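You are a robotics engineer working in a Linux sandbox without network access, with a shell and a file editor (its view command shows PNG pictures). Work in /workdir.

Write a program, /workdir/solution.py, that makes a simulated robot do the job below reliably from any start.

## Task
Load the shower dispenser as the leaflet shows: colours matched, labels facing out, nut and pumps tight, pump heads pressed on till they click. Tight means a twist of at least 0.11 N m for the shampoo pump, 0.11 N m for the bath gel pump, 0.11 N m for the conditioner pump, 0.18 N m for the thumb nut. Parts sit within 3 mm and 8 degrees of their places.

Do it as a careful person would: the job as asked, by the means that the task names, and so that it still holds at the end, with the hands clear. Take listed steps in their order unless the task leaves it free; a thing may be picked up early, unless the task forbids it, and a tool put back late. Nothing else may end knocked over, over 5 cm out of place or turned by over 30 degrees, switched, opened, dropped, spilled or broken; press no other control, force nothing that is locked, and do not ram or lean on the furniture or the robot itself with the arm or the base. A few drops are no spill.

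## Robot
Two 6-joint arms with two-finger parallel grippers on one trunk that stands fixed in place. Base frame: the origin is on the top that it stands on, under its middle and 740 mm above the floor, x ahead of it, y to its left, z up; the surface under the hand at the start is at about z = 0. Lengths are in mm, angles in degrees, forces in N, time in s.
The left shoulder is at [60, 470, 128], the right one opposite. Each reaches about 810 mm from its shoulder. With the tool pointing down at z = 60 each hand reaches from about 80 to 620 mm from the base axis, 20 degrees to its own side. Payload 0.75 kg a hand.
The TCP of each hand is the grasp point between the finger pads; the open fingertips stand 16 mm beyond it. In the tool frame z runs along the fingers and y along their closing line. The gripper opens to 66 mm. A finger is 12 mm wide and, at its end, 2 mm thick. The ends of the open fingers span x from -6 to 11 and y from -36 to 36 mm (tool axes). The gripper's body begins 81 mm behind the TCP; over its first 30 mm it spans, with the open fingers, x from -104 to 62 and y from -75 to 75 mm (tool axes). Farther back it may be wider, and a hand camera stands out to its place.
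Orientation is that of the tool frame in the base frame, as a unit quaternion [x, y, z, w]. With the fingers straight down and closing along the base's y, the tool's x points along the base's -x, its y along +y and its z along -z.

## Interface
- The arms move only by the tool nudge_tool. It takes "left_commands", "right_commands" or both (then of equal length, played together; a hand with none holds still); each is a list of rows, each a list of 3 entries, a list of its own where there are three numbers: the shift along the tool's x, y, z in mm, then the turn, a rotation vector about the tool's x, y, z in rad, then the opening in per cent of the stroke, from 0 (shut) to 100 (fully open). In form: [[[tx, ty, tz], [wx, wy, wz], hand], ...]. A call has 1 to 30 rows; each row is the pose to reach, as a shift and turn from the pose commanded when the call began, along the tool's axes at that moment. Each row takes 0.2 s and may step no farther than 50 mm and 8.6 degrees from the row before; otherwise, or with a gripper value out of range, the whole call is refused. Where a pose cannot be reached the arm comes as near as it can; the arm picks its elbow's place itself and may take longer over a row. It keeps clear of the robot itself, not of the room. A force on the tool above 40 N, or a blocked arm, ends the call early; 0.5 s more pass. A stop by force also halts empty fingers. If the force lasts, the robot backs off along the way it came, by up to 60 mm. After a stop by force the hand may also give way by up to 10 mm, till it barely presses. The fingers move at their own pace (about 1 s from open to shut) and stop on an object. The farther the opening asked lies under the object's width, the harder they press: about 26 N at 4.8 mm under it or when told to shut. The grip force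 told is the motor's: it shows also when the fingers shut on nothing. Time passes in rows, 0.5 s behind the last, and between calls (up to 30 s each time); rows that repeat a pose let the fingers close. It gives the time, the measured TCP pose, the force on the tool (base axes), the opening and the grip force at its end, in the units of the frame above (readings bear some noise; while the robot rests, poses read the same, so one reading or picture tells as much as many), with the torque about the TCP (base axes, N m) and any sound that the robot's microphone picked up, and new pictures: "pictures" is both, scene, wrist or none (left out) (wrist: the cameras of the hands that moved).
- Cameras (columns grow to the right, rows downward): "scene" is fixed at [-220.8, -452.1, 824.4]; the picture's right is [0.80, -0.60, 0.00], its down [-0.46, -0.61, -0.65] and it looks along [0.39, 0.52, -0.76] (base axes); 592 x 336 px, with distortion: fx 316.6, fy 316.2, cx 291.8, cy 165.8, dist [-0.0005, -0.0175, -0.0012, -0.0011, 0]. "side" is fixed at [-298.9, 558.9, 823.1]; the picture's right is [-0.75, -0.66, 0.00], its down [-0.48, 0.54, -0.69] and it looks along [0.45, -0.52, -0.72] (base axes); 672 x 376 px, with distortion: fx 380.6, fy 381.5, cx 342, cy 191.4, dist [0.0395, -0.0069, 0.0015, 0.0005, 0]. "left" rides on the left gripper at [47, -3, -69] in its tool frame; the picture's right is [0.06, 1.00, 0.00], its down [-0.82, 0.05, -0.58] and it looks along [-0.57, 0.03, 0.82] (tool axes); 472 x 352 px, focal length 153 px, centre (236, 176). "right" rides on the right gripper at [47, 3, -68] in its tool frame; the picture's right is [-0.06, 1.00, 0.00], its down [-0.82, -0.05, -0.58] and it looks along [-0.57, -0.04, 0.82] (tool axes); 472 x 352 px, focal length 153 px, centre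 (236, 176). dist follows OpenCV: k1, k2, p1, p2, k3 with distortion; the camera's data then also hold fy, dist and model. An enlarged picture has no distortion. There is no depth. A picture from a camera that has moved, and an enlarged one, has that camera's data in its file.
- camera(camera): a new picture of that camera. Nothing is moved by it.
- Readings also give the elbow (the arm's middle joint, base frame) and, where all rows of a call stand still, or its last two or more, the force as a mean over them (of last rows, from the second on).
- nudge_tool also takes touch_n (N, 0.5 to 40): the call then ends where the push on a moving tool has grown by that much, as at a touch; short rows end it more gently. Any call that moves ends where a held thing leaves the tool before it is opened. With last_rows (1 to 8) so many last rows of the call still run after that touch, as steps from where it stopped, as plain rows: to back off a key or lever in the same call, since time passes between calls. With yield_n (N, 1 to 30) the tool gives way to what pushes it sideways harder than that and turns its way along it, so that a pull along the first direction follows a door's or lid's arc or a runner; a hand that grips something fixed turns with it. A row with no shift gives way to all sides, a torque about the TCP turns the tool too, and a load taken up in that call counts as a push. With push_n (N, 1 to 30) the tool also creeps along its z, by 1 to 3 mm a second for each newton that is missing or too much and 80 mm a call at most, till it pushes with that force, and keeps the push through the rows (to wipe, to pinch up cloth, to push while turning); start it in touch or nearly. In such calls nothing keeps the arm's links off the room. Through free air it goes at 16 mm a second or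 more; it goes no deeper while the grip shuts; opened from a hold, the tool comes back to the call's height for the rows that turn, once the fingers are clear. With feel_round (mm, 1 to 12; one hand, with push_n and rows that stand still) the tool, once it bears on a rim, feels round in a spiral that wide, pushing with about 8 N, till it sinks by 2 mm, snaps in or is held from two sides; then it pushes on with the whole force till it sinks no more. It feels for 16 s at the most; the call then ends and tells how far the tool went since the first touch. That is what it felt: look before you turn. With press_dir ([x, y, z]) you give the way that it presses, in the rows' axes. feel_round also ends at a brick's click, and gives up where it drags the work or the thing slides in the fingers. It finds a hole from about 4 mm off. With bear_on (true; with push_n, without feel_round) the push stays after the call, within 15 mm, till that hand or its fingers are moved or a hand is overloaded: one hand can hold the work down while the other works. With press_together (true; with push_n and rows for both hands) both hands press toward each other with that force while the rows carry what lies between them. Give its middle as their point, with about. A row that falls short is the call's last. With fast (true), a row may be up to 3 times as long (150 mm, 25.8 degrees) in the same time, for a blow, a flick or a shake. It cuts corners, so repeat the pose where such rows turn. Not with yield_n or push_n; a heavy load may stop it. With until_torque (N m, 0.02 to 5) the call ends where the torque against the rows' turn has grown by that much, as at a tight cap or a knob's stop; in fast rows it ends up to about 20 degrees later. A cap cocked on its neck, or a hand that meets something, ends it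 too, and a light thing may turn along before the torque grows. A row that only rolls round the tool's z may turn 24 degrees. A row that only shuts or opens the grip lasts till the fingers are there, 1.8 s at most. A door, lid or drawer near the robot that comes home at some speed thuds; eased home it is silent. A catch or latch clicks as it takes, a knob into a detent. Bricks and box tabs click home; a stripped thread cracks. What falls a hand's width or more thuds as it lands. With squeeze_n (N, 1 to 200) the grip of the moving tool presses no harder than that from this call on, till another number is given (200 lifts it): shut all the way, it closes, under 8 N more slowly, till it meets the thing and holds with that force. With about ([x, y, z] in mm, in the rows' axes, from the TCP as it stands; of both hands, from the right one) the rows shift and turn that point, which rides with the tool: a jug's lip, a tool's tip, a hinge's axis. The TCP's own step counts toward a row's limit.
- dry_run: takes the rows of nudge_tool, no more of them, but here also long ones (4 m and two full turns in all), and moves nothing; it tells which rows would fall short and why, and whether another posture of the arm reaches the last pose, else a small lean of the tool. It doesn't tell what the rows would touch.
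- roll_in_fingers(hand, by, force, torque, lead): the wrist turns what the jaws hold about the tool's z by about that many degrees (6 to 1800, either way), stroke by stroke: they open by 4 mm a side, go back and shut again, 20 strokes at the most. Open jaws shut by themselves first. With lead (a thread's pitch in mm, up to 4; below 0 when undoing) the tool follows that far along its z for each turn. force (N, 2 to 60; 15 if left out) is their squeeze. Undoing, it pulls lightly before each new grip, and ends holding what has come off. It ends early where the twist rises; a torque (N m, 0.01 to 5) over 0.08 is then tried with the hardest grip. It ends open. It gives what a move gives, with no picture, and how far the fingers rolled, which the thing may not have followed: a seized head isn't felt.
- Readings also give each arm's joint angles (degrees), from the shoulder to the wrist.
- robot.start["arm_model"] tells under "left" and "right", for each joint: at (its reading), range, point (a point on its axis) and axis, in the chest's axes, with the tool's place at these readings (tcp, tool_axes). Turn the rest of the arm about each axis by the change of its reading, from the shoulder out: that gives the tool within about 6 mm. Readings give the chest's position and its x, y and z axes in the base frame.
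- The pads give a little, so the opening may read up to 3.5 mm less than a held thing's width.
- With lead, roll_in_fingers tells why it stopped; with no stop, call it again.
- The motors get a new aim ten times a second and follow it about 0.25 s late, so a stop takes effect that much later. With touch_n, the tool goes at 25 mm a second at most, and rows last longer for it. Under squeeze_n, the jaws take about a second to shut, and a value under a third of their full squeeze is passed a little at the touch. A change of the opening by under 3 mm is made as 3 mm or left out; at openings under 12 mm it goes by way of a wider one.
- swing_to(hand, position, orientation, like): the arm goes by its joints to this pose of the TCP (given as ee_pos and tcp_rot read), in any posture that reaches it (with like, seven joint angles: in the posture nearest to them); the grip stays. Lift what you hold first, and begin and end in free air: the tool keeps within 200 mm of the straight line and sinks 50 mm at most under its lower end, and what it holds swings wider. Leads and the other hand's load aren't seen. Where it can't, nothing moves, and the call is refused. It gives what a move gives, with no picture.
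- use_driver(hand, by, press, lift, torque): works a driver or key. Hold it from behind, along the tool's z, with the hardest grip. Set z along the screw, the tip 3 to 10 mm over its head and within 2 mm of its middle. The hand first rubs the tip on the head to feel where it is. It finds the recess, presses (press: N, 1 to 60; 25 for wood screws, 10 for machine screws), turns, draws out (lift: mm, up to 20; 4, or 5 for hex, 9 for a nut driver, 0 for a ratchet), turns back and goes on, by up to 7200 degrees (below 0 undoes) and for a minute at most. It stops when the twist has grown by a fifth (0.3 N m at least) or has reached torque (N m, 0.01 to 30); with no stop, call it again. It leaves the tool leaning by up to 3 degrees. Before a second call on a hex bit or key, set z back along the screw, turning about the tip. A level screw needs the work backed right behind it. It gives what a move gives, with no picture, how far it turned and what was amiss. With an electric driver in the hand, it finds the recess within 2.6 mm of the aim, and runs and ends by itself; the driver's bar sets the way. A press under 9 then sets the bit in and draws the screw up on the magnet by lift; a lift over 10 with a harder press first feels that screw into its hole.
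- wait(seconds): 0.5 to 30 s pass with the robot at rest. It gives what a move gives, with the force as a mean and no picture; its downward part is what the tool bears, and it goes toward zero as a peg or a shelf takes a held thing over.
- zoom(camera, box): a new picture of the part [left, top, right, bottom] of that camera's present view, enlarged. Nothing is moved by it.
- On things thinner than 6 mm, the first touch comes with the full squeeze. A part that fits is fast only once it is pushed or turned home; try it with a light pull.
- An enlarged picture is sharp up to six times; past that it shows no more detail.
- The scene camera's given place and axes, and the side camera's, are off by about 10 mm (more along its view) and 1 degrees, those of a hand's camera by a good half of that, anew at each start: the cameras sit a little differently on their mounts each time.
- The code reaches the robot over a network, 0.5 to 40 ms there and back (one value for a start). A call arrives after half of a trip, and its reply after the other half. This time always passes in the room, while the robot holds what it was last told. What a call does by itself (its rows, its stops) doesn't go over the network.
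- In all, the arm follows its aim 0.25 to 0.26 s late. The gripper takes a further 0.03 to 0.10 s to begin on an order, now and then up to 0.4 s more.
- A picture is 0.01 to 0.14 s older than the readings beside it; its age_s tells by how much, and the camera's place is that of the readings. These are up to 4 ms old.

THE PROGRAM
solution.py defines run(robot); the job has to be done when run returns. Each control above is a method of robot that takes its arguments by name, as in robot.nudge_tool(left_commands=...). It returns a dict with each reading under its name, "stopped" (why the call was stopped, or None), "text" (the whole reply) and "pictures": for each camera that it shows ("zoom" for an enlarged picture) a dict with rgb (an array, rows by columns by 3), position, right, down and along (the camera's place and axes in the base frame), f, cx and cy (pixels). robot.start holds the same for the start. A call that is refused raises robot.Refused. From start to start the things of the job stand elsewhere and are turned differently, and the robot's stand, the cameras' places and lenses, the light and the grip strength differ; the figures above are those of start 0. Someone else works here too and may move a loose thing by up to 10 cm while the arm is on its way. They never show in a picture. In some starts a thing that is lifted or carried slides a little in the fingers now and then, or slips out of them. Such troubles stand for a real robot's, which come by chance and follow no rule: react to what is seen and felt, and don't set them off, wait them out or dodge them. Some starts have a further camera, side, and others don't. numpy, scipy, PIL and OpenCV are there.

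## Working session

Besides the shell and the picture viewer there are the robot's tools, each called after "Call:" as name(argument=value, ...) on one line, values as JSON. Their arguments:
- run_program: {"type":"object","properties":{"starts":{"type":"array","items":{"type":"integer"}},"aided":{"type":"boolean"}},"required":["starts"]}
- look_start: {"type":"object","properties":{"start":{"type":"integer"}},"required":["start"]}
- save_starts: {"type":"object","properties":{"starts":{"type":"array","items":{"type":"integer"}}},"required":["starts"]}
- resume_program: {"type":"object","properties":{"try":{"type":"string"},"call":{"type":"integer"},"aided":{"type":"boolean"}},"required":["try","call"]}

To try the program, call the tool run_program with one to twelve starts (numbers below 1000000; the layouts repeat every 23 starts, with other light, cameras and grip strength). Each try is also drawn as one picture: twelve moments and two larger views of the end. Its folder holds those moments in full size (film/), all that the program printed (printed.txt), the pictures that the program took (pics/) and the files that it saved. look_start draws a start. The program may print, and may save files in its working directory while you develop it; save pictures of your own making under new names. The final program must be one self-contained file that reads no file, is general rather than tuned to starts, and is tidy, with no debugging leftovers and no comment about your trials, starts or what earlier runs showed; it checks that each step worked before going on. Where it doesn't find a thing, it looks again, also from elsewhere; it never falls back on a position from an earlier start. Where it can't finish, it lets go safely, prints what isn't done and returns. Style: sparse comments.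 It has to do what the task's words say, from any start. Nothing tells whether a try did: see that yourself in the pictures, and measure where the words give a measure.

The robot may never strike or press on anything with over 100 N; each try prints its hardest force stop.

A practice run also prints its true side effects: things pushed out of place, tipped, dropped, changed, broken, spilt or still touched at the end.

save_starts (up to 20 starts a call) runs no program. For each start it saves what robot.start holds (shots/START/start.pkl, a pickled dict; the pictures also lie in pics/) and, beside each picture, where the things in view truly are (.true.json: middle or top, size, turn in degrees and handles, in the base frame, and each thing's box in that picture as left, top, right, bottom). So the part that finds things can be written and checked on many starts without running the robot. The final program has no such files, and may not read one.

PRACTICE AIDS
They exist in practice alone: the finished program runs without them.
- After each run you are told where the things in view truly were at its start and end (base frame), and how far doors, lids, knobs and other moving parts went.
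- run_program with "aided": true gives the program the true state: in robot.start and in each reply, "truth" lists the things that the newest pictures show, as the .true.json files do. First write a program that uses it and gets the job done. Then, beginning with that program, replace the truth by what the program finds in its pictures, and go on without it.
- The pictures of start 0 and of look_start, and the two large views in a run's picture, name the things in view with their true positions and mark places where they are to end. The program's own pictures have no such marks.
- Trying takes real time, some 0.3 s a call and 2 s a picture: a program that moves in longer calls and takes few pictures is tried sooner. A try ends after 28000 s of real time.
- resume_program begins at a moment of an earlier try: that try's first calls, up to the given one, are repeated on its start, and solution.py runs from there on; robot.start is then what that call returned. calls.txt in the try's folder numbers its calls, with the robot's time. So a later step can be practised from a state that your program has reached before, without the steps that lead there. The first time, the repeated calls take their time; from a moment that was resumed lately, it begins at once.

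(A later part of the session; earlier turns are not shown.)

View /workdir/runs/057_start129/film.png

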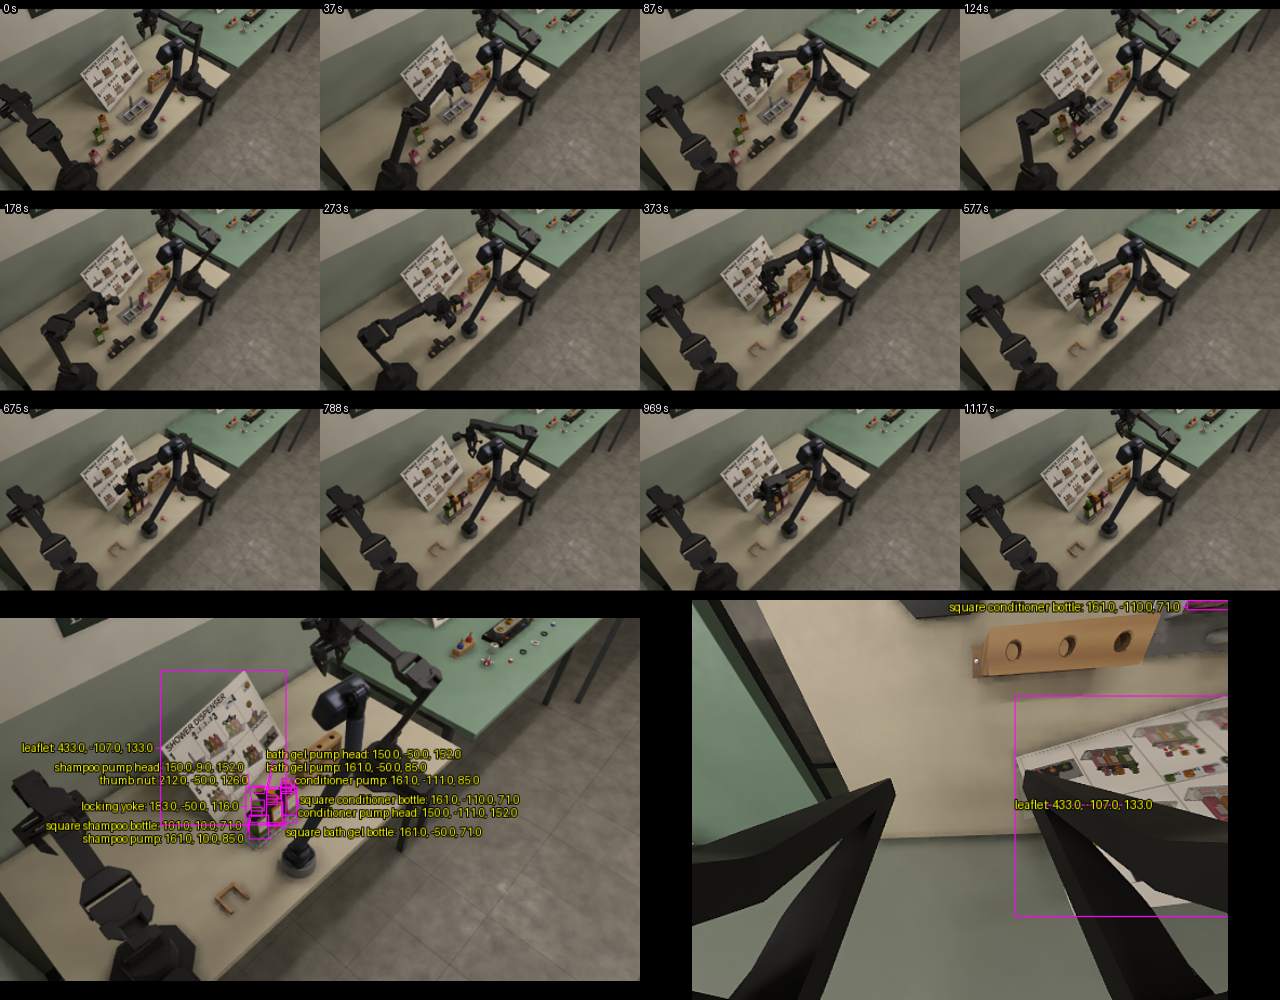

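View /workdir/runs/057_start140/film.png

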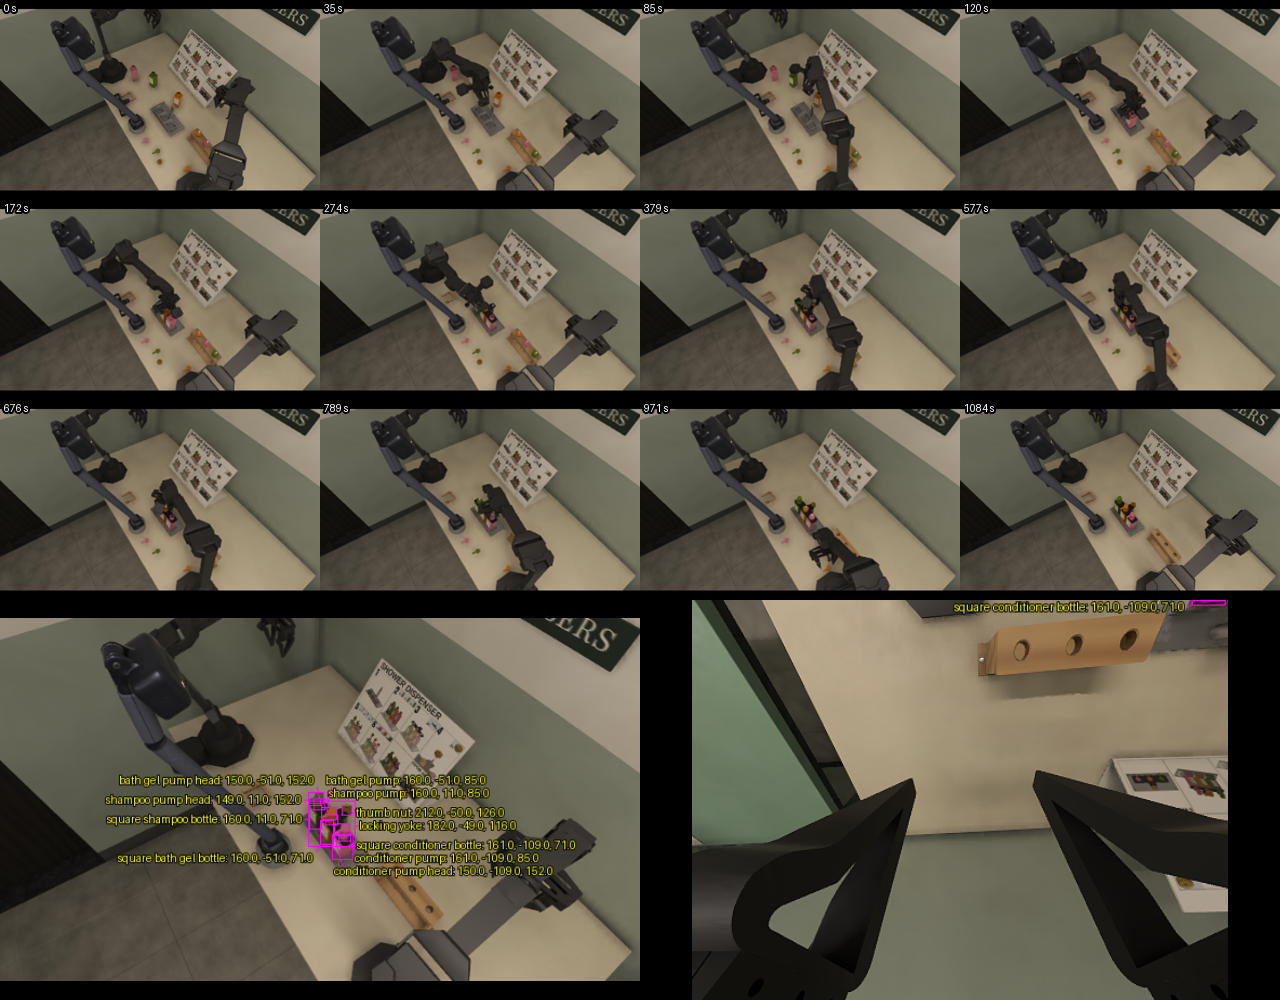

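```bash
cd /workdir; ls runs/057_start129; head -5 runs/057_start129/calls.txt | cut -c1-300; grep -n "left the tool\|thud\|crack\|pop" runs/057_*/calls.txt | cut -c1-250 | head -20; df -h . | tail -1
```

```text
calls.txt
film
film.png
pics
printed.txt
solution.py
1 0.8 s swing_to
2 1.5 s nudge_tool
3 2.7 s nudge_tool
4 3.4 s swing_to
5 4.2 s nudge_tool
/dev/vda        252G   14G   68G  17% /
```

Call:
run_program(starts=[145,146,147,148,149,150,151,153,154,155], aided=false)

```text
start 145: the program ran to its end; ended at 979 s after 1205 calls; force stops 0; side effects: none; picture: runs/058_start145/film.png
truly, at the start (base frame, mm): square shampoo bottle middle [182.0, 196.0, 63.0], turned -72.0 degrees; square bath gel bottle middle [111.0, 126.0, 63.0], turned -88.0 degrees; square conditioner bottle middle [262.0, 212.0, 63.0], turned -81.0 degrees; locking yoke middle [-6.0, 184.0, 11.0], turned -94.0 degrees; thumb nut middle [4.0, -117.0, 8.0], turned -92.0 degrees; shampoo pump middle [220.0, -382.0, 79.0], turned -90.0 degrees; bath gel pump middle [220.0, -258.0, 79.0], turned -90.0 degrees; conditioner pump middle [220.0, -320.0, 79.0], turned -90.0 degrees; shampoo pump head middle [38.0, -187.0, 11.0], turned -95.0 degrees; bath gel pump head middle [12.0, -285.0, 11.0], turned -95.0 degrees; conditioner pump head middle [46.0, -235.0, 11.0], turned -97.0 degrees
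truly, at the end (base frame, mm): square shampoo bottle middle [161.0, 10.0, 71.0], turned -90.0 degrees; square bath gel bottle middle [161.0, -49.0, 71.0], turned -90.0 degrees; square conditioner bottle middle [161.0, -111.0, 71.0], turned -90.0 degrees; locking yoke middle [182.0, -50.0, 116.0], turned -89.0 degrees; thumb nut middle [212.0, -50.0, 126.0], turned 12.0 degrees; shampoo pump middle [161.0, 10.0, 85.0], turned -111.0 degrees; bath gel pump middle [161.0, -49.0, 85.0], turned -126.0 degrees; conditioner pump middle [161.0, -111.0, 85.0], turned -131.0 degrees; shampoo pump head middle [150.0, 10.0, 153.0], turned -90.0 degrees; bath gel pump head middle [150.0, -49.0, 152.0], turned -90.0 degrees; conditioner pump head middle [150.0, -111.0, 152.0], turned -90.0 degrees
The dispenser is loaded.

start 146: the program ran to its end; ended at 1142 s after 1368 calls; force stops 0; side effects: none; picture: runs/058_start146/film.png
truly, at the start (base frame, mm): square shampoo bottle middle [328.0, 130.0, 63.0], turned -69.0 degrees; square bath gel bottle middle [190.0, 172.0, 63.0], turned -89.0 degrees; square conditioner bottle middle [139.0, 246.0, 63.0], turned -50.0 degrees; locking yoke middle [36.0, 170.0, 17.0], turned -92.0 degrees; thumb nut middle [-1.0, -255.0, 8.0], turned -75.0 degrees; shampoo pump middle [220.0, -382.0, 79.0], turned -90.0 degrees; bath gel pump middle [220.0, -258.0, 79.0], turned -90.0 degrees; conditioner pump middle [220.0, -320.0, 79.0], turned -90.0 degrees; shampoo pump head middle [96.0, -314.0, 11.0], turned -122.0 degrees; bath gel pump head middle [22.0, -308.0, 11.0], turned -100.0 degrees; conditioner pump head middle [29.0, -160.0, 11.0], turned -111.0 degrees; leaflet middle [470.0, -109.0,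 133.0], turned -90.0 degrees
truly, at the end (base frame, mm): square shampoo bottle middle [159.0, 9.0, 71.0], turned -90.0 degrees; square bath gel bottle middle [161.0, -49.0, 71.0], turned -89.0 degrees; square conditioner bottle middle [160.0, -109.0, 71.0], turned -90.0 degrees; locking yoke middle [182.0, -49.0, 116.0], turned -89.0 degrees; thumb nut middle [212.0, -50.0, 126.0], turned 64.0 degrees; shampoo pump middle [159.0, 9.0, 85.0], turned -132.0 degrees; bath gel pump middle [161.0, -49.0, 85.0], turned -129.0 degrees; conditioner pump middle [160.0, -109.0, 85.0], turned -131.0 degrees; shampoo pump head middle [148.0, 9.0, 152.0], turned -89.0 degrees; bath gel pump head middle [150.0, -50.0, 152.0], turned -89.0 degrees; conditioner pump head middle [149.0, -109.0, 152.0], turned -89.0 degrees
the right arm was stopped: stopped in row 5 (right hand): the held thing left the tool; the commanded pose is now the measured one
The dispenser is loaded.

start 147: the program ran to its end; ended at 1224 s after 1499 calls; force stops 0; side effects: none; picture: runs/058_start147/film.png
truly, at the start (base frame, mm): square shampoo bottle middle [244.0, 281.0, 63.0], turned -104.0 degrees; square bath gel bottle middle [271.0, 191.0, 63.0], turned -98.0 degrees; square conditioner bottle middle [176.0, 387.0, 63.0], turned -57.0 degrees; locking yoke middle [106.0, 265.0, 13.0], turned -89.0 degrees; thumb nut middle [23.0, -94.0, 8.0], turned -68.0 degrees; shampoo pump middle [220.0, -332.0, 79.0], turned -90.0 degrees; bath gel pump middle [220.0, -208.0, 79.0], turned -90.0 degrees; conditioner pump middle [220.0, -270.0, 79.0], turned -90.0 degrees; shampoo pump head middle [74.0, -260.0, 11.0], turned -83.0 degrees; bath gel pump head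 middle [-27.0, -329.0, 11.0], turned -89.0 degrees; conditioner pump head middle [23.0, -151.0, 11.0], turned -81.0 degrees; leaflet middle [429.0, 1.0, 133.0], turned -95.0 degrees
truly, at the end (base frame, mm): square shampoo bottle middle [159.0, 60.0, 71.0], turned -91.0 degrees; square bath gel bottle middle [159.0, 1.0, 71.0], turned -90.0 degrees; square conditioner bottle middle [161.0, -60.0, 71.0], turned -90.0 degrees; locking yoke middle [182.0, 1.0, 116.0], turned -90.0 degrees; thumb nut middle [212.0, 0.0, 126.0], turned 5.0 degrees; shampoo pump middle [159.0, 60.0, 85.0], turned -119.0 degrees; bath gel pump middle [159.0, 1.0, 85.0], turned -163.0 degrees; conditioner pump middle [161.0, -60.0, 85.0], turned -132.0 degrees; shampoo pump head middle [149.0, 60.0, 152.0], turned -90.0 degrees; bath gel pump head middle [148.0, 1.0, 152.0], turned -90.0 degrees; conditioner pump head middle [150.0, -60.0, 152.0], turned -90.0 degrees
the fingers missed the yoke
The dispenser is loaded.

start 148: the program ran to its end; ended at 988 s after 1220 calls; force stops 0; side effects: none; picture: runs/058_start148/film.png
truly, at the start (base frame, mm): square shampoo bottle middle [98.0, -320.0, 63.0], turned 116.0 degrees; square bath gel bottle middle [-29.0, -128.0, 63.0], turned 75.0 degrees; square conditioner bottle middle [-5.0, -273.0, 63.0], turned 124.0 degrees; locking yoke middle [231.0, -340.0, 17.0], turned 82.0 degrees; thumb nut middle [318.0, 40.0, 8.0], turned 126.0 degrees; shampoo pump middle [80.0, 282.0, 79.0], turned 90.0 degrees; bath gel pump middle [80.0, 158.0, 79.0], turned 90.0 degrees; conditioner pump middle [80.0, 220.0, 79.0], turned 90.0 degrees; shampoo pump head middle [246.0, 96.0, 11.0], turned 82.0 degrees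; bath gel pump head middle [167.0, 251.0, 11.0], turned 88.0 degrees; conditioner pump head middle [204.0, 152.0, 11.0], turned 84.0 degrees
truly, at the end (base frame, mm): square shampoo bottle middle [141.0, -111.0, 71.0], turned 90.0 degrees; square bath gel bottle middle [141.0, -50.0, 71.0], turned 90.0 degrees; square conditioner bottle middle [139.0, 9.0, 71.0], turned 89.0 degrees; locking yoke middle [118.0, -50.0, 116.0], turned 91.0 degrees; thumb nut middle [88.0, -50.0, 126.0], turned 169.0 degrees; shampoo pump middle [141.0, -111.0, 85.0], turned -171.0 degrees; bath gel pump middle [141.0, -50.0, 85.0], turned 13.0 degrees; conditioner pump middle [139.0, 9.0, 85.0], turned -10.0 degrees; shampoo pump head middle [151.0, -110.0, 152.0], turned 91.0 degrees; bath gel pump head middle [152.0, -49.0, 152.0], turned 91.0 degrees; conditioner pump head middle [150.0, 10.0, 152.0], turned 91.0 degrees
The dispenser is loaded.

start 149: the program ran to its end; ended at 1071 s after 1309 calls; force stops 0; side effects: none; picture: runs/058_start149/film.png
truly, at the start (base frame, mm): square shampoo bottle middle [320.0, 107.0, 63.0], turned -66.0 degrees; square bath gel bottle middle [354.0, -1.0, 63.0], turned -65.0 degrees; square conditioner bottle middle [197.0, 278.0, 63.0], turned -55.0 degrees; locking yoke middle [77.0, 168.0, 16.0], turned -92.0 degrees; thumb nut middle [-3.0, -98.0, 8.0], turned -114.0 degrees; shampoo pump middle [220.0, -382.0, 79.0], turned -90.0 degrees; bath gel pump middle [220.0, -258.0, 79.0], turned -90.0 degrees; conditioner pump middle [220.0, -320.0, 79.0], turned -90.0 degrees; shampoo pump head middle [-9.0, -255.0, 11.0], turned -52.0 degrees; bath gel pump head middle [90.0, -319.0, 11.0],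 turned -60.0 degrees; conditioner pump head middle [158.0, -274.0, 11.0], turned -89.0 degrees
truly, at the end (base frame, mm): square shampoo bottle middle [161.0, 10.0, 71.0], turned -90.0 degrees; square bath gel bottle middle [160.0, -50.0, 71.0], turned -90.0 degrees; square conditioner bottle middle [160.0, -111.0, 71.0], turned -90.0 degrees; locking yoke middle [183.0, -50.0, 116.0], turned -90.0 degrees; thumb nut middle [212.0, -50.0, 126.0], turned -106.0 degrees; shampoo pump middle [161.0, 10.0, 85.0], turned -120.0 degrees; bath gel pump middle [160.0, -50.0, 85.0], turned -132.0 degrees; conditioner pump middle [160.0, -111.0, 85.0], turned -122.0 degrees; shampoo pump head middle [150.0, 10.0, 152.0], turned -90.0 degrees; bath gel pump head middle [150.0, -50.0, 152.0], turned -90.0 degrees; conditioner pump head middle [149.0, -111.0, 152.0], turned -90.0 degrees
The dispenser is loaded.

start 150: the program ran to its end; ended at 990 s after 1244 calls; force stops 0; side effects: none; picture: runs/058_start150/film.png
truly, at the start (base frame, mm): square shampoo bottle middle [171.0, 228.0, 63.0], turned -86.0 degrees; square bath gel bottle middle [212.0, 142.0, 63.0], turned -111.0 degrees; square conditioner bottle middle [317.0, 335.0, 63.0], turned -79.0 degrees; locking yoke middle [50.0, 246.0, 18.0], turned -75.0 degrees; thumb nut middle [5.0, -165.0, 8.0], turned -100.0 degrees; shampoo pump middle [220.0, -382.0, 79.0], turned -90.0 degrees; bath gel pump middle [220.0, -258.0, 79.0], turned -90.0 degrees; conditioner pump middle [220.0, -320.0, 79.0], turned -90.0 degrees; shampoo pump head middle [31.0, -299.0, 11.0], turned -127.0 degrees; bath gel pump head middle [146.0, -304.0, 11.0], turned -105.0 degrees; conditioner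 pump head middle [99.0, -225.0, 11.0], turned -94.0 degrees; leaflet middle [428.0, 15.0, 133.0], turned -106.0 degrees
truly, at the end (base frame, mm): square shampoo bottle middle [160.0, 10.0, 71.0], turned -89.0 degrees; square bath gel bottle middle [161.0, -49.0, 71.0], turned -90.0 degrees; square conditioner bottle middle [161.0, -109.0, 71.0], turned -90.0 degrees; locking yoke middle [182.0, -49.0, 116.0], turned -89.0 degrees; thumb nut middle [212.0, -50.0, 126.0], turned -48.0 degrees; shampoo pump middle [160.0, 10.0, 85.0], turned -103.0 degrees; bath gel pump middle [161.0, -49.0, 85.0], turned -143.0 degrees; conditioner pump middle [161.0, -109.0, 85.0], turned -131.0 degrees; shampoo pump head middle [149.0, 10.0, 152.0], turned -89.0 degrees; bath gel pump head middle [150.0, -49.0, 152.0], turned -90.0 degrees; conditioner pump head middle [150.0, -109.0, 152.0], turned -90.0 degrees
The dispenser is loaded.

start 151: the program ran to its end; ended at 1118 s after 1392 calls; force stops 0; side effects: none; picture: runs/058_start151/film.png
truly, at the start (base frame, mm): square shampoo bottle middle [236.0, 226.0, 63.0], turned -101.0 degrees; square bath gel bottle middle [172.0, 128.0, 63.0], turned -71.0 degrees; square conditioner bottle middle [190.0, 344.0, 63.0], turned -116.0 degrees; locking yoke middle [55.0, 218.0, 17.0], turned -82.0 degrees; thumb nut middle [52.0, -86.0, 8.0], turned -74.0 degrees; shampoo pump middle [220.0, -382.0, 79.0], turned -90.0 degrees; bath gel pump middle [220.0, -258.0, 79.0], turned -90.0 degrees; conditioner pump middle [220.0, -320.0, 79.0], turned -90.0 degrees; shampoo pump head middle [17.0, -329.0, 11.0], turned -103.0 degrees; bath gel pump head middle [127.0, -295.0, 11.0], turned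 -126.0 degrees; conditioner pump head middle [118.0, -186.0, 11.0], turned -122.0 degrees; leaflet middle [468.0, 75.0, 133.0], turned -70.0 degrees
truly, at the end (base frame, mm): square shampoo bottle middle [161.0, 11.0, 71.0], turned -90.0 degrees; square bath gel bottle middle [161.0, -50.0, 71.0], turned -90.0 degrees; square conditioner bottle middle [161.0, -110.0, 71.0], turned -90.0 degrees; locking yoke middle [182.0, -49.0, 116.0], turned -89.0 degrees; thumb nut middle [212.0, -50.0, 126.0], turned -116.0 degrees; shampoo pump middle [161.0, 11.0, 85.0], turned -123.0 degrees; bath gel pump middle [161.0, -50.0, 85.0], turned -136.0 degrees; conditioner pump middle [161.0, -110.0, 85.0], turned -125.0 degrees; shampoo pump head middle [150.0, 11.0, 153.0], turned -89.0 degrees; bath gel pump head middle [150.0, -50.0, 152.0], turned -90.0 degrees; conditioner pump head middle [150.0, -110.0, 152.0], turned -90.0 degrees
The dispenser is loaded.

start 153: the program ran to its end; ended at 1032 s after 1261 calls; force stops 0; side effects: none; picture: runs/058_start153/film.png
truly, at the start (base frame, mm): square shampoo bottle middle [221.0, 209.0, 63.0], turned -74.0 degrees; square bath gel bottle middle [169.0, 136.0, 63.0], turned -99.0 degrees; square conditioner bottle middle [100.0, 309.0, 63.0], turned -53.0 degrees; locking yoke middle [78.0, 170.0, 16.0], turned -89.0 degrees; thumb nut middle [149.0, -201.0, 8.0], turned -65.0 degrees; shampoo pump middle [220.0, -382.0, 79.0], turned -90.0 degrees; bath gel pump middle [220.0, -258.0, 79.0], turned -90.0 degrees; conditioner pump middle [220.0, -320.0, 79.0], turned -90.0 degrees; shampoo pump head middle [133.0, -301.0, 11.0], turned -91.0 degrees; bath gel pump head middle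 [13.0, -285.0, 11.0], turned -78.0 degrees; conditioner pump head middle [-4.0, -233.0, 11.0], turned -94.0 degrees
truly, at the end (base frame, mm): square shampoo bottle middle [160.0, 9.0, 71.0], turned -90.0 degrees; square bath gel bottle middle [160.0, -49.0, 71.0], turned -90.0 degrees; square conditioner bottle middle [161.0, -110.0, 71.0], turned -90.0 degrees; locking yoke middle [182.0, -49.0, 116.0], turned -89.0 degrees; thumb nut middle [212.0, -50.0, 126.0], turned -25.0 degrees; shampoo pump middle [160.0, 9.0, 85.0], turned -117.0 degrees; bath gel pump middle [160.0, -49.0, 85.0], turned -135.0 degrees; conditioner pump middle [161.0, -110.0, 85.0], turned -134.0 degrees; shampoo pump head middle [149.0, 9.0, 152.0], turned -90.0 degrees; bath gel pump head middle [150.0, -49.0, 152.0], turned -90.0 degrees; conditioner pump head middle [150.0, -110.0, 152.0], turned -89.0 degrees
The dispenser is loaded.

start 154: the program ran to its end; ended at 1037 s after 1244 calls; force stops 0; side effects: none; picture: runs/058_start154/film.png
truly, at the start (base frame, mm): square shampoo bottle middle [204.0, 233.0, 63.0], turned -100.0 degrees; square bath gel bottle middle [239.0, 117.0, 63.0], turned -108.0 degrees; square conditioner bottle middle [276.0, 273.0, 63.0], turned -97.0 degrees; locking yoke middle [104.0, 207.0, 13.0], turned -92.0 degrees; thumb nut middle [153.0, -202.0, 8.0], turned -66.0 degrees; shampoo pump middle [220.0, -382.0, 79.0], turned -90.0 degrees; bath gel pump middle [220.0, -258.0, 79.0], turned -90.0 degrees; conditioner pump middle [220.0, -320.0, 79.0], turned -90.0 degrees; shampoo pump head middle [41.0, -195.0, 11.0], turned -79.0 degrees; bath gel pump head middle [25.0, -291.0, 11.0], turned -68.0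 degrees; conditioner pump head middle [65.0, -109.0, 11.0], turned -119.0 degrees; leaflet middle [441.0, 0.0, 133.0], turned -101.0 degrees
truly, at the end (base frame, mm): square shampoo bottle middle [160.0, 10.0, 71.0], turned -91.0 degrees; square bath gel bottle middle [160.0, -50.0, 71.0], turned -92.0 degrees; square conditioner bottle middle [160.0, -110.0, 71.0], turned -92.0 degrees; locking yoke middle [181.0, -50.0, 116.0], turned -90.0 degrees; thumb nut middle [212.0, -50.0, 126.0], turned -44.0 degrees; shampoo pump middle [160.0, 10.0, 85.0], turned -165.0 degrees; bath gel pump middle [160.0, -50.0, 85.0], turned -131.0 degrees; conditioner pump middle [160.0, -110.0, 85.0], turned -134.0 degrees; shampoo pump head middle [149.0, 10.0, 152.0], turned -90.0 degrees; bath gel pump head middle [149.0, -50.0, 152.0], turned -91.0 degrees; conditioner pump head middle [149.0, -110.0, 152.0], turned -90.0 degrees
The dispenser is loaded.

start 155: the program ran to its end; ended at 1116 s after 1381 calls; force stops 0; side effects: none; picture: runs/058_start155/film.png
truly, at the start (base frame, mm): square shampoo bottle middle [166.0, 202.0, 63.0], turned -89.0 degrees; square bath gel bottle middle [189.0, 120.0, 63.0], turned -127.0 degrees; square conditioner bottle middle [147.0, 305.0, 63.0], turned -55.0 degrees; locking yoke middle [7.0, 172.0, 13.0], turned -79.0 degrees; thumb nut middle [30.0, -100.0, 8.0], turned -122.0 degrees; shampoo pump middle [220.0, -382.0, 79.0], turned -90.0 degrees; bath gel pump middle [220.0, -258.0, 79.0], turned -90.0 degrees; conditioner pump middle [220.0, -320.0, 79.0], turned -90.0 degrees; shampoo pump head middle [15.0, -218.0, 11.0], turned -120.0 degrees; bath gel pump head middle [111.0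, -337.0, 11.0], turned -115.0 degrees; conditioner pump head middle [151.0, -233.0, 11.0], turned -90.0 degrees
truly, at the end (base frame, mm): square shampoo bottle middle [160.0, 11.0, 71.0], turned -90.0 degrees; square bath gel bottle middle [161.0, -50.0, 71.0], turned -90.0 degrees; square conditioner bottle middle [160.0, -111.0, 71.0], turned -90.0 degrees; locking yoke middle [182.0, -49.0, 116.0], turned -89.0 degrees; thumb nut middle [212.0, -50.0, 126.0], turned -135.0 degrees; shampoo pump middle [160.0, 11.0, 85.0], turned -93.0 degrees; bath gel pump middle [161.0, -50.0, 85.0], turned -157.0 degrees; conditioner pump middle [160.0, -111.0, 85.0], turned -127.0 degrees; shampoo pump head middle [150.0, 10.0, 153.0], turned -89.0 degrees; bath gel pump head middle [150.0, -50.0, 152.0], turned -90.0 degrees; conditioner pump head middle [150.0, -111.0, 152.0], turned -90.0 degrees
the conditioner head is not where it was
The dispenser is loaded.
```

```bash
cd /workdir; for r in 056_start71 056_start61 056_start83; do echo == $r; grep -n "> tighten\|note stroke\|note measure\|== done.*pump\|note draw_up" runs/$r/log.txt | awk '/tighten.*pump/{p=1} p{print} /== done/{p=0}' | cut -c1-190 | head -60; done
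```

```text
== 056_start71
778: 729 602.5     > tighten shampoo pump
790: 751 624.8         note stroke 0.0 294.27 tq 0.01 tw 0.08 F [1.2, 13.7, 8.0] [160.0, 10.0, 92.0] [23.0, 161.0] 46.0 0
793: 758 637.7         note stroke 0.0 588.49 tq 0.01 tw 0.11 F [0.8, 6.4, 3.7] [160.0, 10.0, 90.0] [21.0, 159.0] 113.0 0
796: 765 648.6         note stroke 0.0 882.45 tq 0.03 tw 0.15 F [0.9, 7.3, 4.3] [160.0, 10.0, 87.0] [18.0, 156.0] 180.0 0
854: 825 695.9           note draw_up 0.0 124.32 tq 0.15 tw 0.24 F [1.4, 14.0, 4.9] [160.0, 9.0, 85.0] [16.0, 154.0] -79.0 0
858: 830 699.5           note draw_up 1.0 129.8 tq 0.22 tw 0.27 F [-7.7, -20.4, -0.1] [161.0, 11.0, 85.0] [16.0, 154.0] -84.0 0
861: 834 702.4           note draw_up 2.0 130.72 tq 0.21 tw 0.26 F [1.5, -19.1, -0.2] [161.0, 11.0, 85.0] [16.0, 154.0] -85.0 0
868: 839 706.1         note stroke 1.0 1164.45 tq 0.27 tw 0.29 F [6.2, 2.0, -0.6] [161.0, 11.0, 85.0] [16.0, 154.0] -86.0 0
879: 849 713.6         note measure 0.81 [2.33 1.81 0.34] [-0.07  0.21  0.  ] tq 0.11 tw -0.02 F [-1.1, 7.9, 0.4] [161.0, 11.0, 85.0] [16.0, 154.0] -86.0 0
880: 849 713.6 == done shampoo pump
1095:1035 861.9     > tighten bath gel pump
1107:1058 884.2         note stroke 0.0 294.5 tq 0.04 tw 0.09 F [0.8, 2.5, -0.5] [160.0, -50.0, 92.0] [23.0, 161.0] 197.0 0
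1110:1065 898.1         note stroke 0.0 588.83 tq 0.08 tw 0.07 F [0.2, -1.6, 0.3] [160.0, -50.0, 90.0] [21.0, 159.0] 263.0 0
1113:1072 911.4         note stroke 0.0 883.32 tq 0.09 tw 0.11 F [0.8, 2.0, -0.3] [160.0, -50.0, 87.0] [18.0, 156.0] -33.0 0
1167:1128 955.8           note draw_up 0.0 108.65 tq 0.18 tw 0.22 F [2.0, 12.2, 6.9] [160.0, -51.0, 85.0] [16.0, 154.0] 81.0 0
1172:1134 960.2           note draw_up 1.0 117.46 tq 0.22 tw 0.21 F [-6.8, -17.5, -0.3] [161.0, -50.0, 85.0] [16.0, 154.0] 67.0 0
1175:1138 963.1           note draw_up 2.0 118.22 tq 0.27 tw 0.25 F [4.6, -5.8, -0.1] [161.0, -50.0, 85.0] [16.0, 154.0] 66.0 0
1178:1139 963.8         note stroke 1.0 1138.52 tq 0.33 tw 0.32 F [4.1, -8.2, 0.4] [161.0, -50.0, 85.0] [16.0, 154.0] 64.0 0
1188:1149 970.6         note measure 0.93 [1.83 0.38 0.29] [ 0.23  0.23 -0.  ] tq -0.08 tw -0.02 F [-0.6, 4.8, -1.7] [161.0, -50.0, 85.0] [16.0, 154.0] 63.0 0
1189:1149 970.6 == done bath gel pump
1331:1251 1047.5     > tighten conditioner pump
1343:1269 1066.6         note stroke 0.0 294.49 tq -0.01 tw 0.08 F [-0.4, 1.7, -0.5] [160.0, -110.0, 92.0] [23.0, 161.0] 80.0 0
1346:1276 1077.5         note stroke 0.0 588.68 tq 0.04 tw 0.11 F [0.7, 3.6, -0.5] [160.0, -110.0, 90.0] [21.0, 159.0] 146.0 0
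1349:1283 1088.4         note stroke 0.0 883.43 tq 0.0 tw 0.09 F [0.3, 2.9, 0.6] [160.0, -110.0, 87.0] [18.0, 157.0] 211.0 0
1413:1349 1140.3           note draw_up 0.0 136.51 tq 0.16 tw 0.22 F [2.1, 11.7, 1.5] [161.0, -111.0, 85.0] [16.0, 154.0] -59.0 0
1417:1354 1144.2           note draw_up 1.0 142.49 tq 0.18 tw 0.23 F [-6.5, -9.6, -0.1] [161.0, -110.0, 85.0] [16.0, 154.0] -65.0 0
1421:1359 1147.8           note draw_up 2.0 148.24 tq 0.24 tw 0.28 F [5.5, -1.5, -0.1] [161.0, -110.0, 85.0] [16.0, 154.0] -69.0 0
1427:1363 1150.7         note stroke 1.0 1177.16 tq 0.37 tw 0.41 F [3.6, -5.7, 0.2] [161.0, -110.0, 85.0] [16.0, 154.0] -70.0 0
1438:1373 1158.5         note measure 0.88 [ 0.93 -0.05  0.57] [ 0.21  0.17 -0.  ] tq -0.16 tw -0.02 F [-2.0, 9.8, 2.6] [161.0, -110.0, 85.0] [16.0, 154.0] -70.0 0
1439:1373 1158.5 == done conditioner pump
== 056_start61
821: 762 623.2     > tighten shampoo pump
833: 785 645.5         note stroke 0.0 294.38 tq 0.02 tw 0.08 F [1.0, 3.4, 2.0] [160.0, 10.0, 92.0] [23.0, 161.0] 31.0 0
836: 792 657.4         note stroke 0.0 588.78 tq 0.04 tw 0.06 F [-1.9, -7.2, 0.4] [160.0, 10.0, 90.0] [21.0, 159.0] 98.0 0
839: 799 668.8         note stroke 0.0 883.11 tq 0.03 tw 0.07 F [-1.7, -4.5, 0.0] [160.0, 10.0, 87.0] [18.0, 156.0] 164.0 0
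894: 856 713.7           note draw_up 0.0 107.5 tq 0.19 tw 0.26 F [0.5, 6.9, 3.2] [160.0, 9.0, 85.0] [16.0, 154.0] -78.0 1
904: 867 721.9           note draw_up 1.0 132.49 tq 0.27 tw 0.27 F [-4.2, -1.2, 5.8] [160.0, 11.0, 85.0] [16.0, 154.0] 257.0 0
906: 870 724.1           note draw_up 2.0 130.31 tq 0.19 tw 0.21 F [5.9, 0.6, 7.6] [160.0, 11.0, 85.0] [16.0, 154.0] 259.0 0
909: 874 727.0           note draw_up 3.0 130.49 tq 0.27 tw 0.27 F [2.1, 18.8, 10.8] [160.0, 9.0, 85.0] [16.0, 154.0] 259.0 0
913: 876 728.5         note stroke 1.0 1153.24 tq 0.31 tw 0.35 F [3.4, 18.8, 10.5] [160.0, 9.0, 85.0] [16.0, 154.0] 257.0 0
924: 886 735.9         note measure 0.83 [ 0.49 -1.38  0.3 ] [ 0.06  0.33 -0.  ] tq -0.05 tw -0.03 F [0.5, 0.1, -3.7] [160.0, 9.0, 85.0] [16.0, 154.0] 256.0 0
925: 886 735.9 == done shampoo pump
975: 929 766.4     > tighten bath gel pump
987: 949 787.1         note stroke 0.0 294.22 tq -0.01 tw 0.11 F [0.1, 1.8, 0.0] [161.0, -50.0, 92.0] [23.0, 161.0] 67.0 0
990: 956 798.0         note stroke 0.0 588.58 tq -0.02 tw 0.09 F [0.1, 0.0, -0.3] [160.0, -50.0, 90.0] [21.0, 159.0] 134.0 0
993: 963 811.7         note stroke 0.0 883.16 tq 0.01 tw 0.03 F [-0.3, -2.4, -0.4] [160.0, -50.0, 87.0] [18.0, 157.0] 200.0 0
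1053:1025 860.8           note draw_up 0.0 134.21 tq 0.23 tw 0.30 F [1.9, 15.0, 3.5] [160.0, -51.0, 85.0] [16.0, 154.0] -71.0 0
1058:1031 865.3           note draw_up 1.0 144.62 tq 0.23 tw 0.26 F [-5.4, -5.1, 1.9] [161.0, -49.0, 85.0] [16.0, 154.0] -83.0 0
1061:1035 868.2           note draw_up 2.0 145.27 tq 0.25 tw 0.26 F [3.8, -3.9, 0.4] [161.0, -49.0, 85.0] [16.0, 154.0] -83.0 0
1064:1036 868.9         note stroke 1.0 1165.27 tq 0.32 tw 0.31 F [5.0, -6.1, 0.2] [161.0, -49.0, 85.0] [16.0, 154.0] -85.0 0
1075:1046 877.0         note measure 0.91 [-0.04  1.23  0.64] [0.16 0.18 0.  ] tq -0.14 tw -0.03 F [0.0, 12.3, 3.7] [161.0, -49.0, 85.0] [16.0, 154.0] -86.0 0
1076:1046 877.0 == done bath gel pump
1324:1230 1023.1     > tighten conditioner pump
1336:1254 1046.8         note stroke 0.0 294.28 tq 0.01 tw 0.09 F [-0.8, 5.0, 1.2] [160.0, -110.0, 92.0] [23.0, 161.0] 129.0 0
1339:1261 1057.7         note stroke 0.0 588.55 tq 0.05 tw 0.11 F [-0.7, 3.6, 2.2] [160.0, -110.0, 90.0] [21.0, 159.0] 196.0 0
1342:1268 1068.8         note stroke 0.0 883.02 tq -0.01 tw 0.06 F [1.3, 5.2, 1.3] [160.0, -110.0, 87.0] [18.0, 156.0] 262.0 0
1398:1326 1114.5           note draw_up 0.0 112.72 tq 0.16 tw 0.22 F [2.5, 13.1, 2.5] [160.0, -111.0, 85.0] [16.0, 154.0] 15.0 0
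1404:1333 1119.7           note draw_up 1.0 124.61 tq 0.14 tw 0.21 F [-6.0, -9.2, 0.3] [161.0, -110.0, 85.0] [16.0, 154.0] 2.0 0
1408:1338 1123.3           note draw_up 2.0 130.22 tq 0.21 tw 0.32 F [4.2, -5.7, 0.0] [160.0, -110.0, 85.0] [16.0, 154.0] -3.0 0
1410:1338 1123.3         note stroke 1.0 1148.01 tq 0.21 tw 0.32 F [4.2, -5.7, 0.0] [160.0, -110.0, 85.0] [16.0, 154.0] -3.0 0
1421:1348 1130.9         note measure 0.87 [-0.81  0.38  0.42] [ 0.18  0.38 -0.  ] tq -0.18 tw 0.01 F [-0.2, 8.6, 1.1] [160.0, -110.0, 85.0] [16.0, 154.0] -3.0 0
1422:1348 1130.9 == done conditioner pump
== 056_start83
1176:1053 861.2     > tighten shampoo pump
1188:1073 880.7         note stroke 0.0 294.57 tq 0.0 tw 0.06 F [1.0, 2.8, 1.6] [160.0, 11.0, 92.0] [23.0, 161.0] 140.0 0
1191:1080 891.8         note stroke 0.0 588.85 tq -0.01 tw 0.12 F [0.8, 2.1, 1.9] [160.0, 11.0, 90.0] [21.0, 159.0] 205.0 0
1194:1087 902.6         note stroke 0.0 882.93 tq 0.14 tw 0.16 F [-0.7, -8.8, -0.2] [160.0, 10.0, 87.0] [18.0, 156.0] 270.0 0
1252:1147 949.6           note draw_up 0.0 124.5 tq 0.19 tw 0.23 F [0.3, 6.4, 2.0] [159.0, 9.0, 85.0] [16.0, 154.0] 11.0 0
1255:1151 952.5           note draw_up 1.0 125.04 tq 0.19 tw 0.22 F [-7.6, -15.6, -0.4] [160.0, 10.0, 85.0] [16.0, 154.0] 10.0 0
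1258:1155 955.4           note draw_up 2.0 125.32 tq 0.25 tw 0.26 F [2.2, -17.9, 0.3] [160.0, 11.0, 85.0] [16.0, 154.0] 10.0 0
1261:1156 956.1         note stroke 1.0 1145.15 tq 0.3 tw 0.33 F [3.5, -11.1, -0.5] [160.0, 11.0, 85.0] [16.0, 154.0] 8.0 0
1272:1166 962.8         note measure 0.88 [2.25 1.89 0.33] [-0.33  0.46  0.  ] tq -0.1 tw -0.02 F [-0.9, 0.9, -3.0] [160.0, 11.0, 85.0] [16.0, 154.0] 8.0 0
1273:1166 962.8 == done shampoo pump
1326:1209 993.5     > tighten bath gel pump
1338:1229 1014.3         note stroke 0.0 294.12 tq 0.04 tw 0.14 F [-0.1, -0.7, 0.0] [160.0, -49.0, 92.0] [23.0, 161.0] 94.0 0
1341:1236 1025.7         note stroke 0.0 588.34 tq -0.01 tw 0.12 F [0.3, -1.4, 1.5] [160.0, -49.0, 90.0] [21.0, 159.0] 161.0 0
1344:1243 1036.6         note stroke 0.0 882.19 tq 0.11 tw 0.19 F [0.6, -6.1, 0.4] [160.0, -49.0, 87.0] [18.0, 156.0] 227.0 0
1406:1307 1086.4           note draw_up 0.0 120.43 tq 0.18 tw 0.24 F [0.8, 7.6, 3.5] [160.0, -51.0, 85.0] [16.0, 154.0] -29.0 0
1410:1312 1090.0           note draw_up 1.0 126.11 tq 0.18 tw 0.23 F [-5.8, -12.4, -0.1] [161.0, -49.0, 85.0] [16.0, 154.0] -35.0 0
1413:1316 1092.9           note draw_up 2.0 126.95 tq 0.15 tw 0.23 F [2.8, -9.7, -0.1] [161.0, -49.0, 85.0] [16.0, 154.0] -36.0 0
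1416:1317 1093.6         note stroke 1.0 1146.16 tq 0.3 tw 0.32 F [3.5, -10.0, 0.0] [161.0, -49.0, 85.0] [16.0, 154.0] -38.0 0
1427:1327 1100.9         note measure 0.92 [1.05 0.83 0.53] [-0.01  0.17  0.  ] tq -0.14 tw -0.01 F [-0.5, 10.3, 0.6] [161.0, -49.0, 85.0] [16.0, 154.0] -38.0 0
1428:1327 1100.9 == done bath gel pump
1482:1370 1132.0     > tighten conditioner pump
1494:1396 1156.5         note stroke 0.0 294.47 tq 0.03 tw 0.09 F [0.1, -0.3, 3.9] [160.0, -109.0, 92.0] [23.0, 161.0] 94.0 0
1497:1403 1167.5         note stroke 0.0 588.52 tq 0.07 tw 0.13 F [0.3, -2.4, -0.3] [160.0, -109.0, 90.0] [21.0, 159.0] 160.0 0
1500:1410 1178.7         note stroke 0.0 882.39 tq 0.1 tw 0.21 F [-0.6, -4.4, 0.2] [160.0, -109.0, 87.0] [18.0, 156.0] 226.0 0
1564:1476 1230.8           note draw_up 0.0 116.33 tq 0.08 tw 0.24 F [3.6, 11.5, 4.5] [160.0, -111.0, 85.0] [16.0, 154.0] -27.0 0
1568:1481 1234.4           note draw_up 1.0 121.58 tq 0.19 tw 0.26 F [-7.2, -12.2, -0.7] [161.0, -109.0, 85.0] [16.0, 154.0] -32.0 0
1572:1486 1238.0           note draw_up 2.0 124.85 tq 0.18 tw 0.26 F [4.5, -6.0, 0.8] [161.0, -109.0, 85.0] [16.0, 154.0] -35.0 0
1575:1487 1238.7         note stroke 1.0 1144.02 tq 0.24 tw 0.35 F [4.7, -5.9, 1.2] [161.0, -109.0, 85.0] [16.0, 154.0] -37.0 0
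1586:1497 1245.7         note measure 0.72 [1.54 0.34 0.31] [-0.13 -0.39  0.  ] tq -0.15 tw -0.03 F [-0.6, 0.4, -4.7] [161.0, -109.0, 85.0] [16.0, 154.0] -37.0 0
1587:1497 1245.7 == done conditioner pump
```

```bash
cd /workdir; ls exp tmp | head -150; ls runs | cut -d_ -f1 | uniq -c | tail -30
```

```text
exp:
e2.py
e3.py
e4.py
e5.py
e6.py

tmp:
__pycache__
a.png
b.png
ba.py
base1.pkl
base1.py
base2.pkl
base2.py
build.py
built_0100.py
built_0530.py
built_b.py
cal1.py
calls.py
col.py
dr.py
dry.py
dry2.pkl
dry3.py
dry4.py
dry5.py
dry6.py
e1.py
e10.py
e11.py
e12.py
e13.py
e14.py
e15.py
e16.py
e17.py
e18.py
e19.py
e2.py
e20.py
e21.py
e22.py
e23.py
e24.py
e25.py
e26.py
e27.py
e28.py
e29.py
e3.py
e4.py
e5.py
e6.py
e7.py
e8.py
e9.py
exp_head.py
f_bottle.txt
f_head.txt
f_nut.txt
f_pump.txt
fing1.py
fing2.py
fing3.py
fits.py
h.png
hand1.py
head2.py
joint.py
lay.py
lg.sh
lk.py
mont.py
n.png
o1.txt
o2.txt
p.png
p1.txt
p2.txt
parts0.py
plan.out
pole.py
pump2.py
pump3.py
pumps.sh
refit.py
resp.py
scale.py
showlog.py
slides.py
src_bak_0020
src_bak_0200
src_bak_0255
src_bak_1620
src_bak_1730
src_bak_2000
src_bak_2050
src_bak_2135
src_v1
stiff.py
stops.py
strain.py
strain2.py
sub.py
sum.sh
t_base.py
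t_cal.py
t_col.py
t_cost.py
t_dbg.py
t_fall.py
t_fall2.py
t_fall3.py
t_find.py
t_foot.py
t_hub.py
t_hub2.py
t_lay.py
t_mask.py
t_out.py
t_plan.py
t_rest.py
t_route.py
t_sets.py
t_show.py
t_view.py
t_way.py
tri.py
v1.py
var.py
wrap.py
wrap_bak.py
wrap_drop.py
wrap_nut.py
y.png
zooms.py
      4 029
      4 030
      1 031
      1 032
      1 033
      1 034
      1 035
      8 036
      1 037
      1 038
      1 039
      1 040
      1 041
      6 042
      1 043
      2 044
      2 045
      1 046
     12 047
     12 048
      1 049
     12 050
      1 051
      1 052
     12 053
      1 054
     10 055
      6 056
     10 057
     10 058
```

```bash
cd /workdir && cmp solution.py tmp/built_0530.py && echo same && wc -l solution.py && python -m py_compile solution.py && echo compiles && grep -nE "open\(|truth|pickle|np\.load|imread|imwrite|np\.save" solution.py | head
```

```text
same
2022 solution.py
compiles
```

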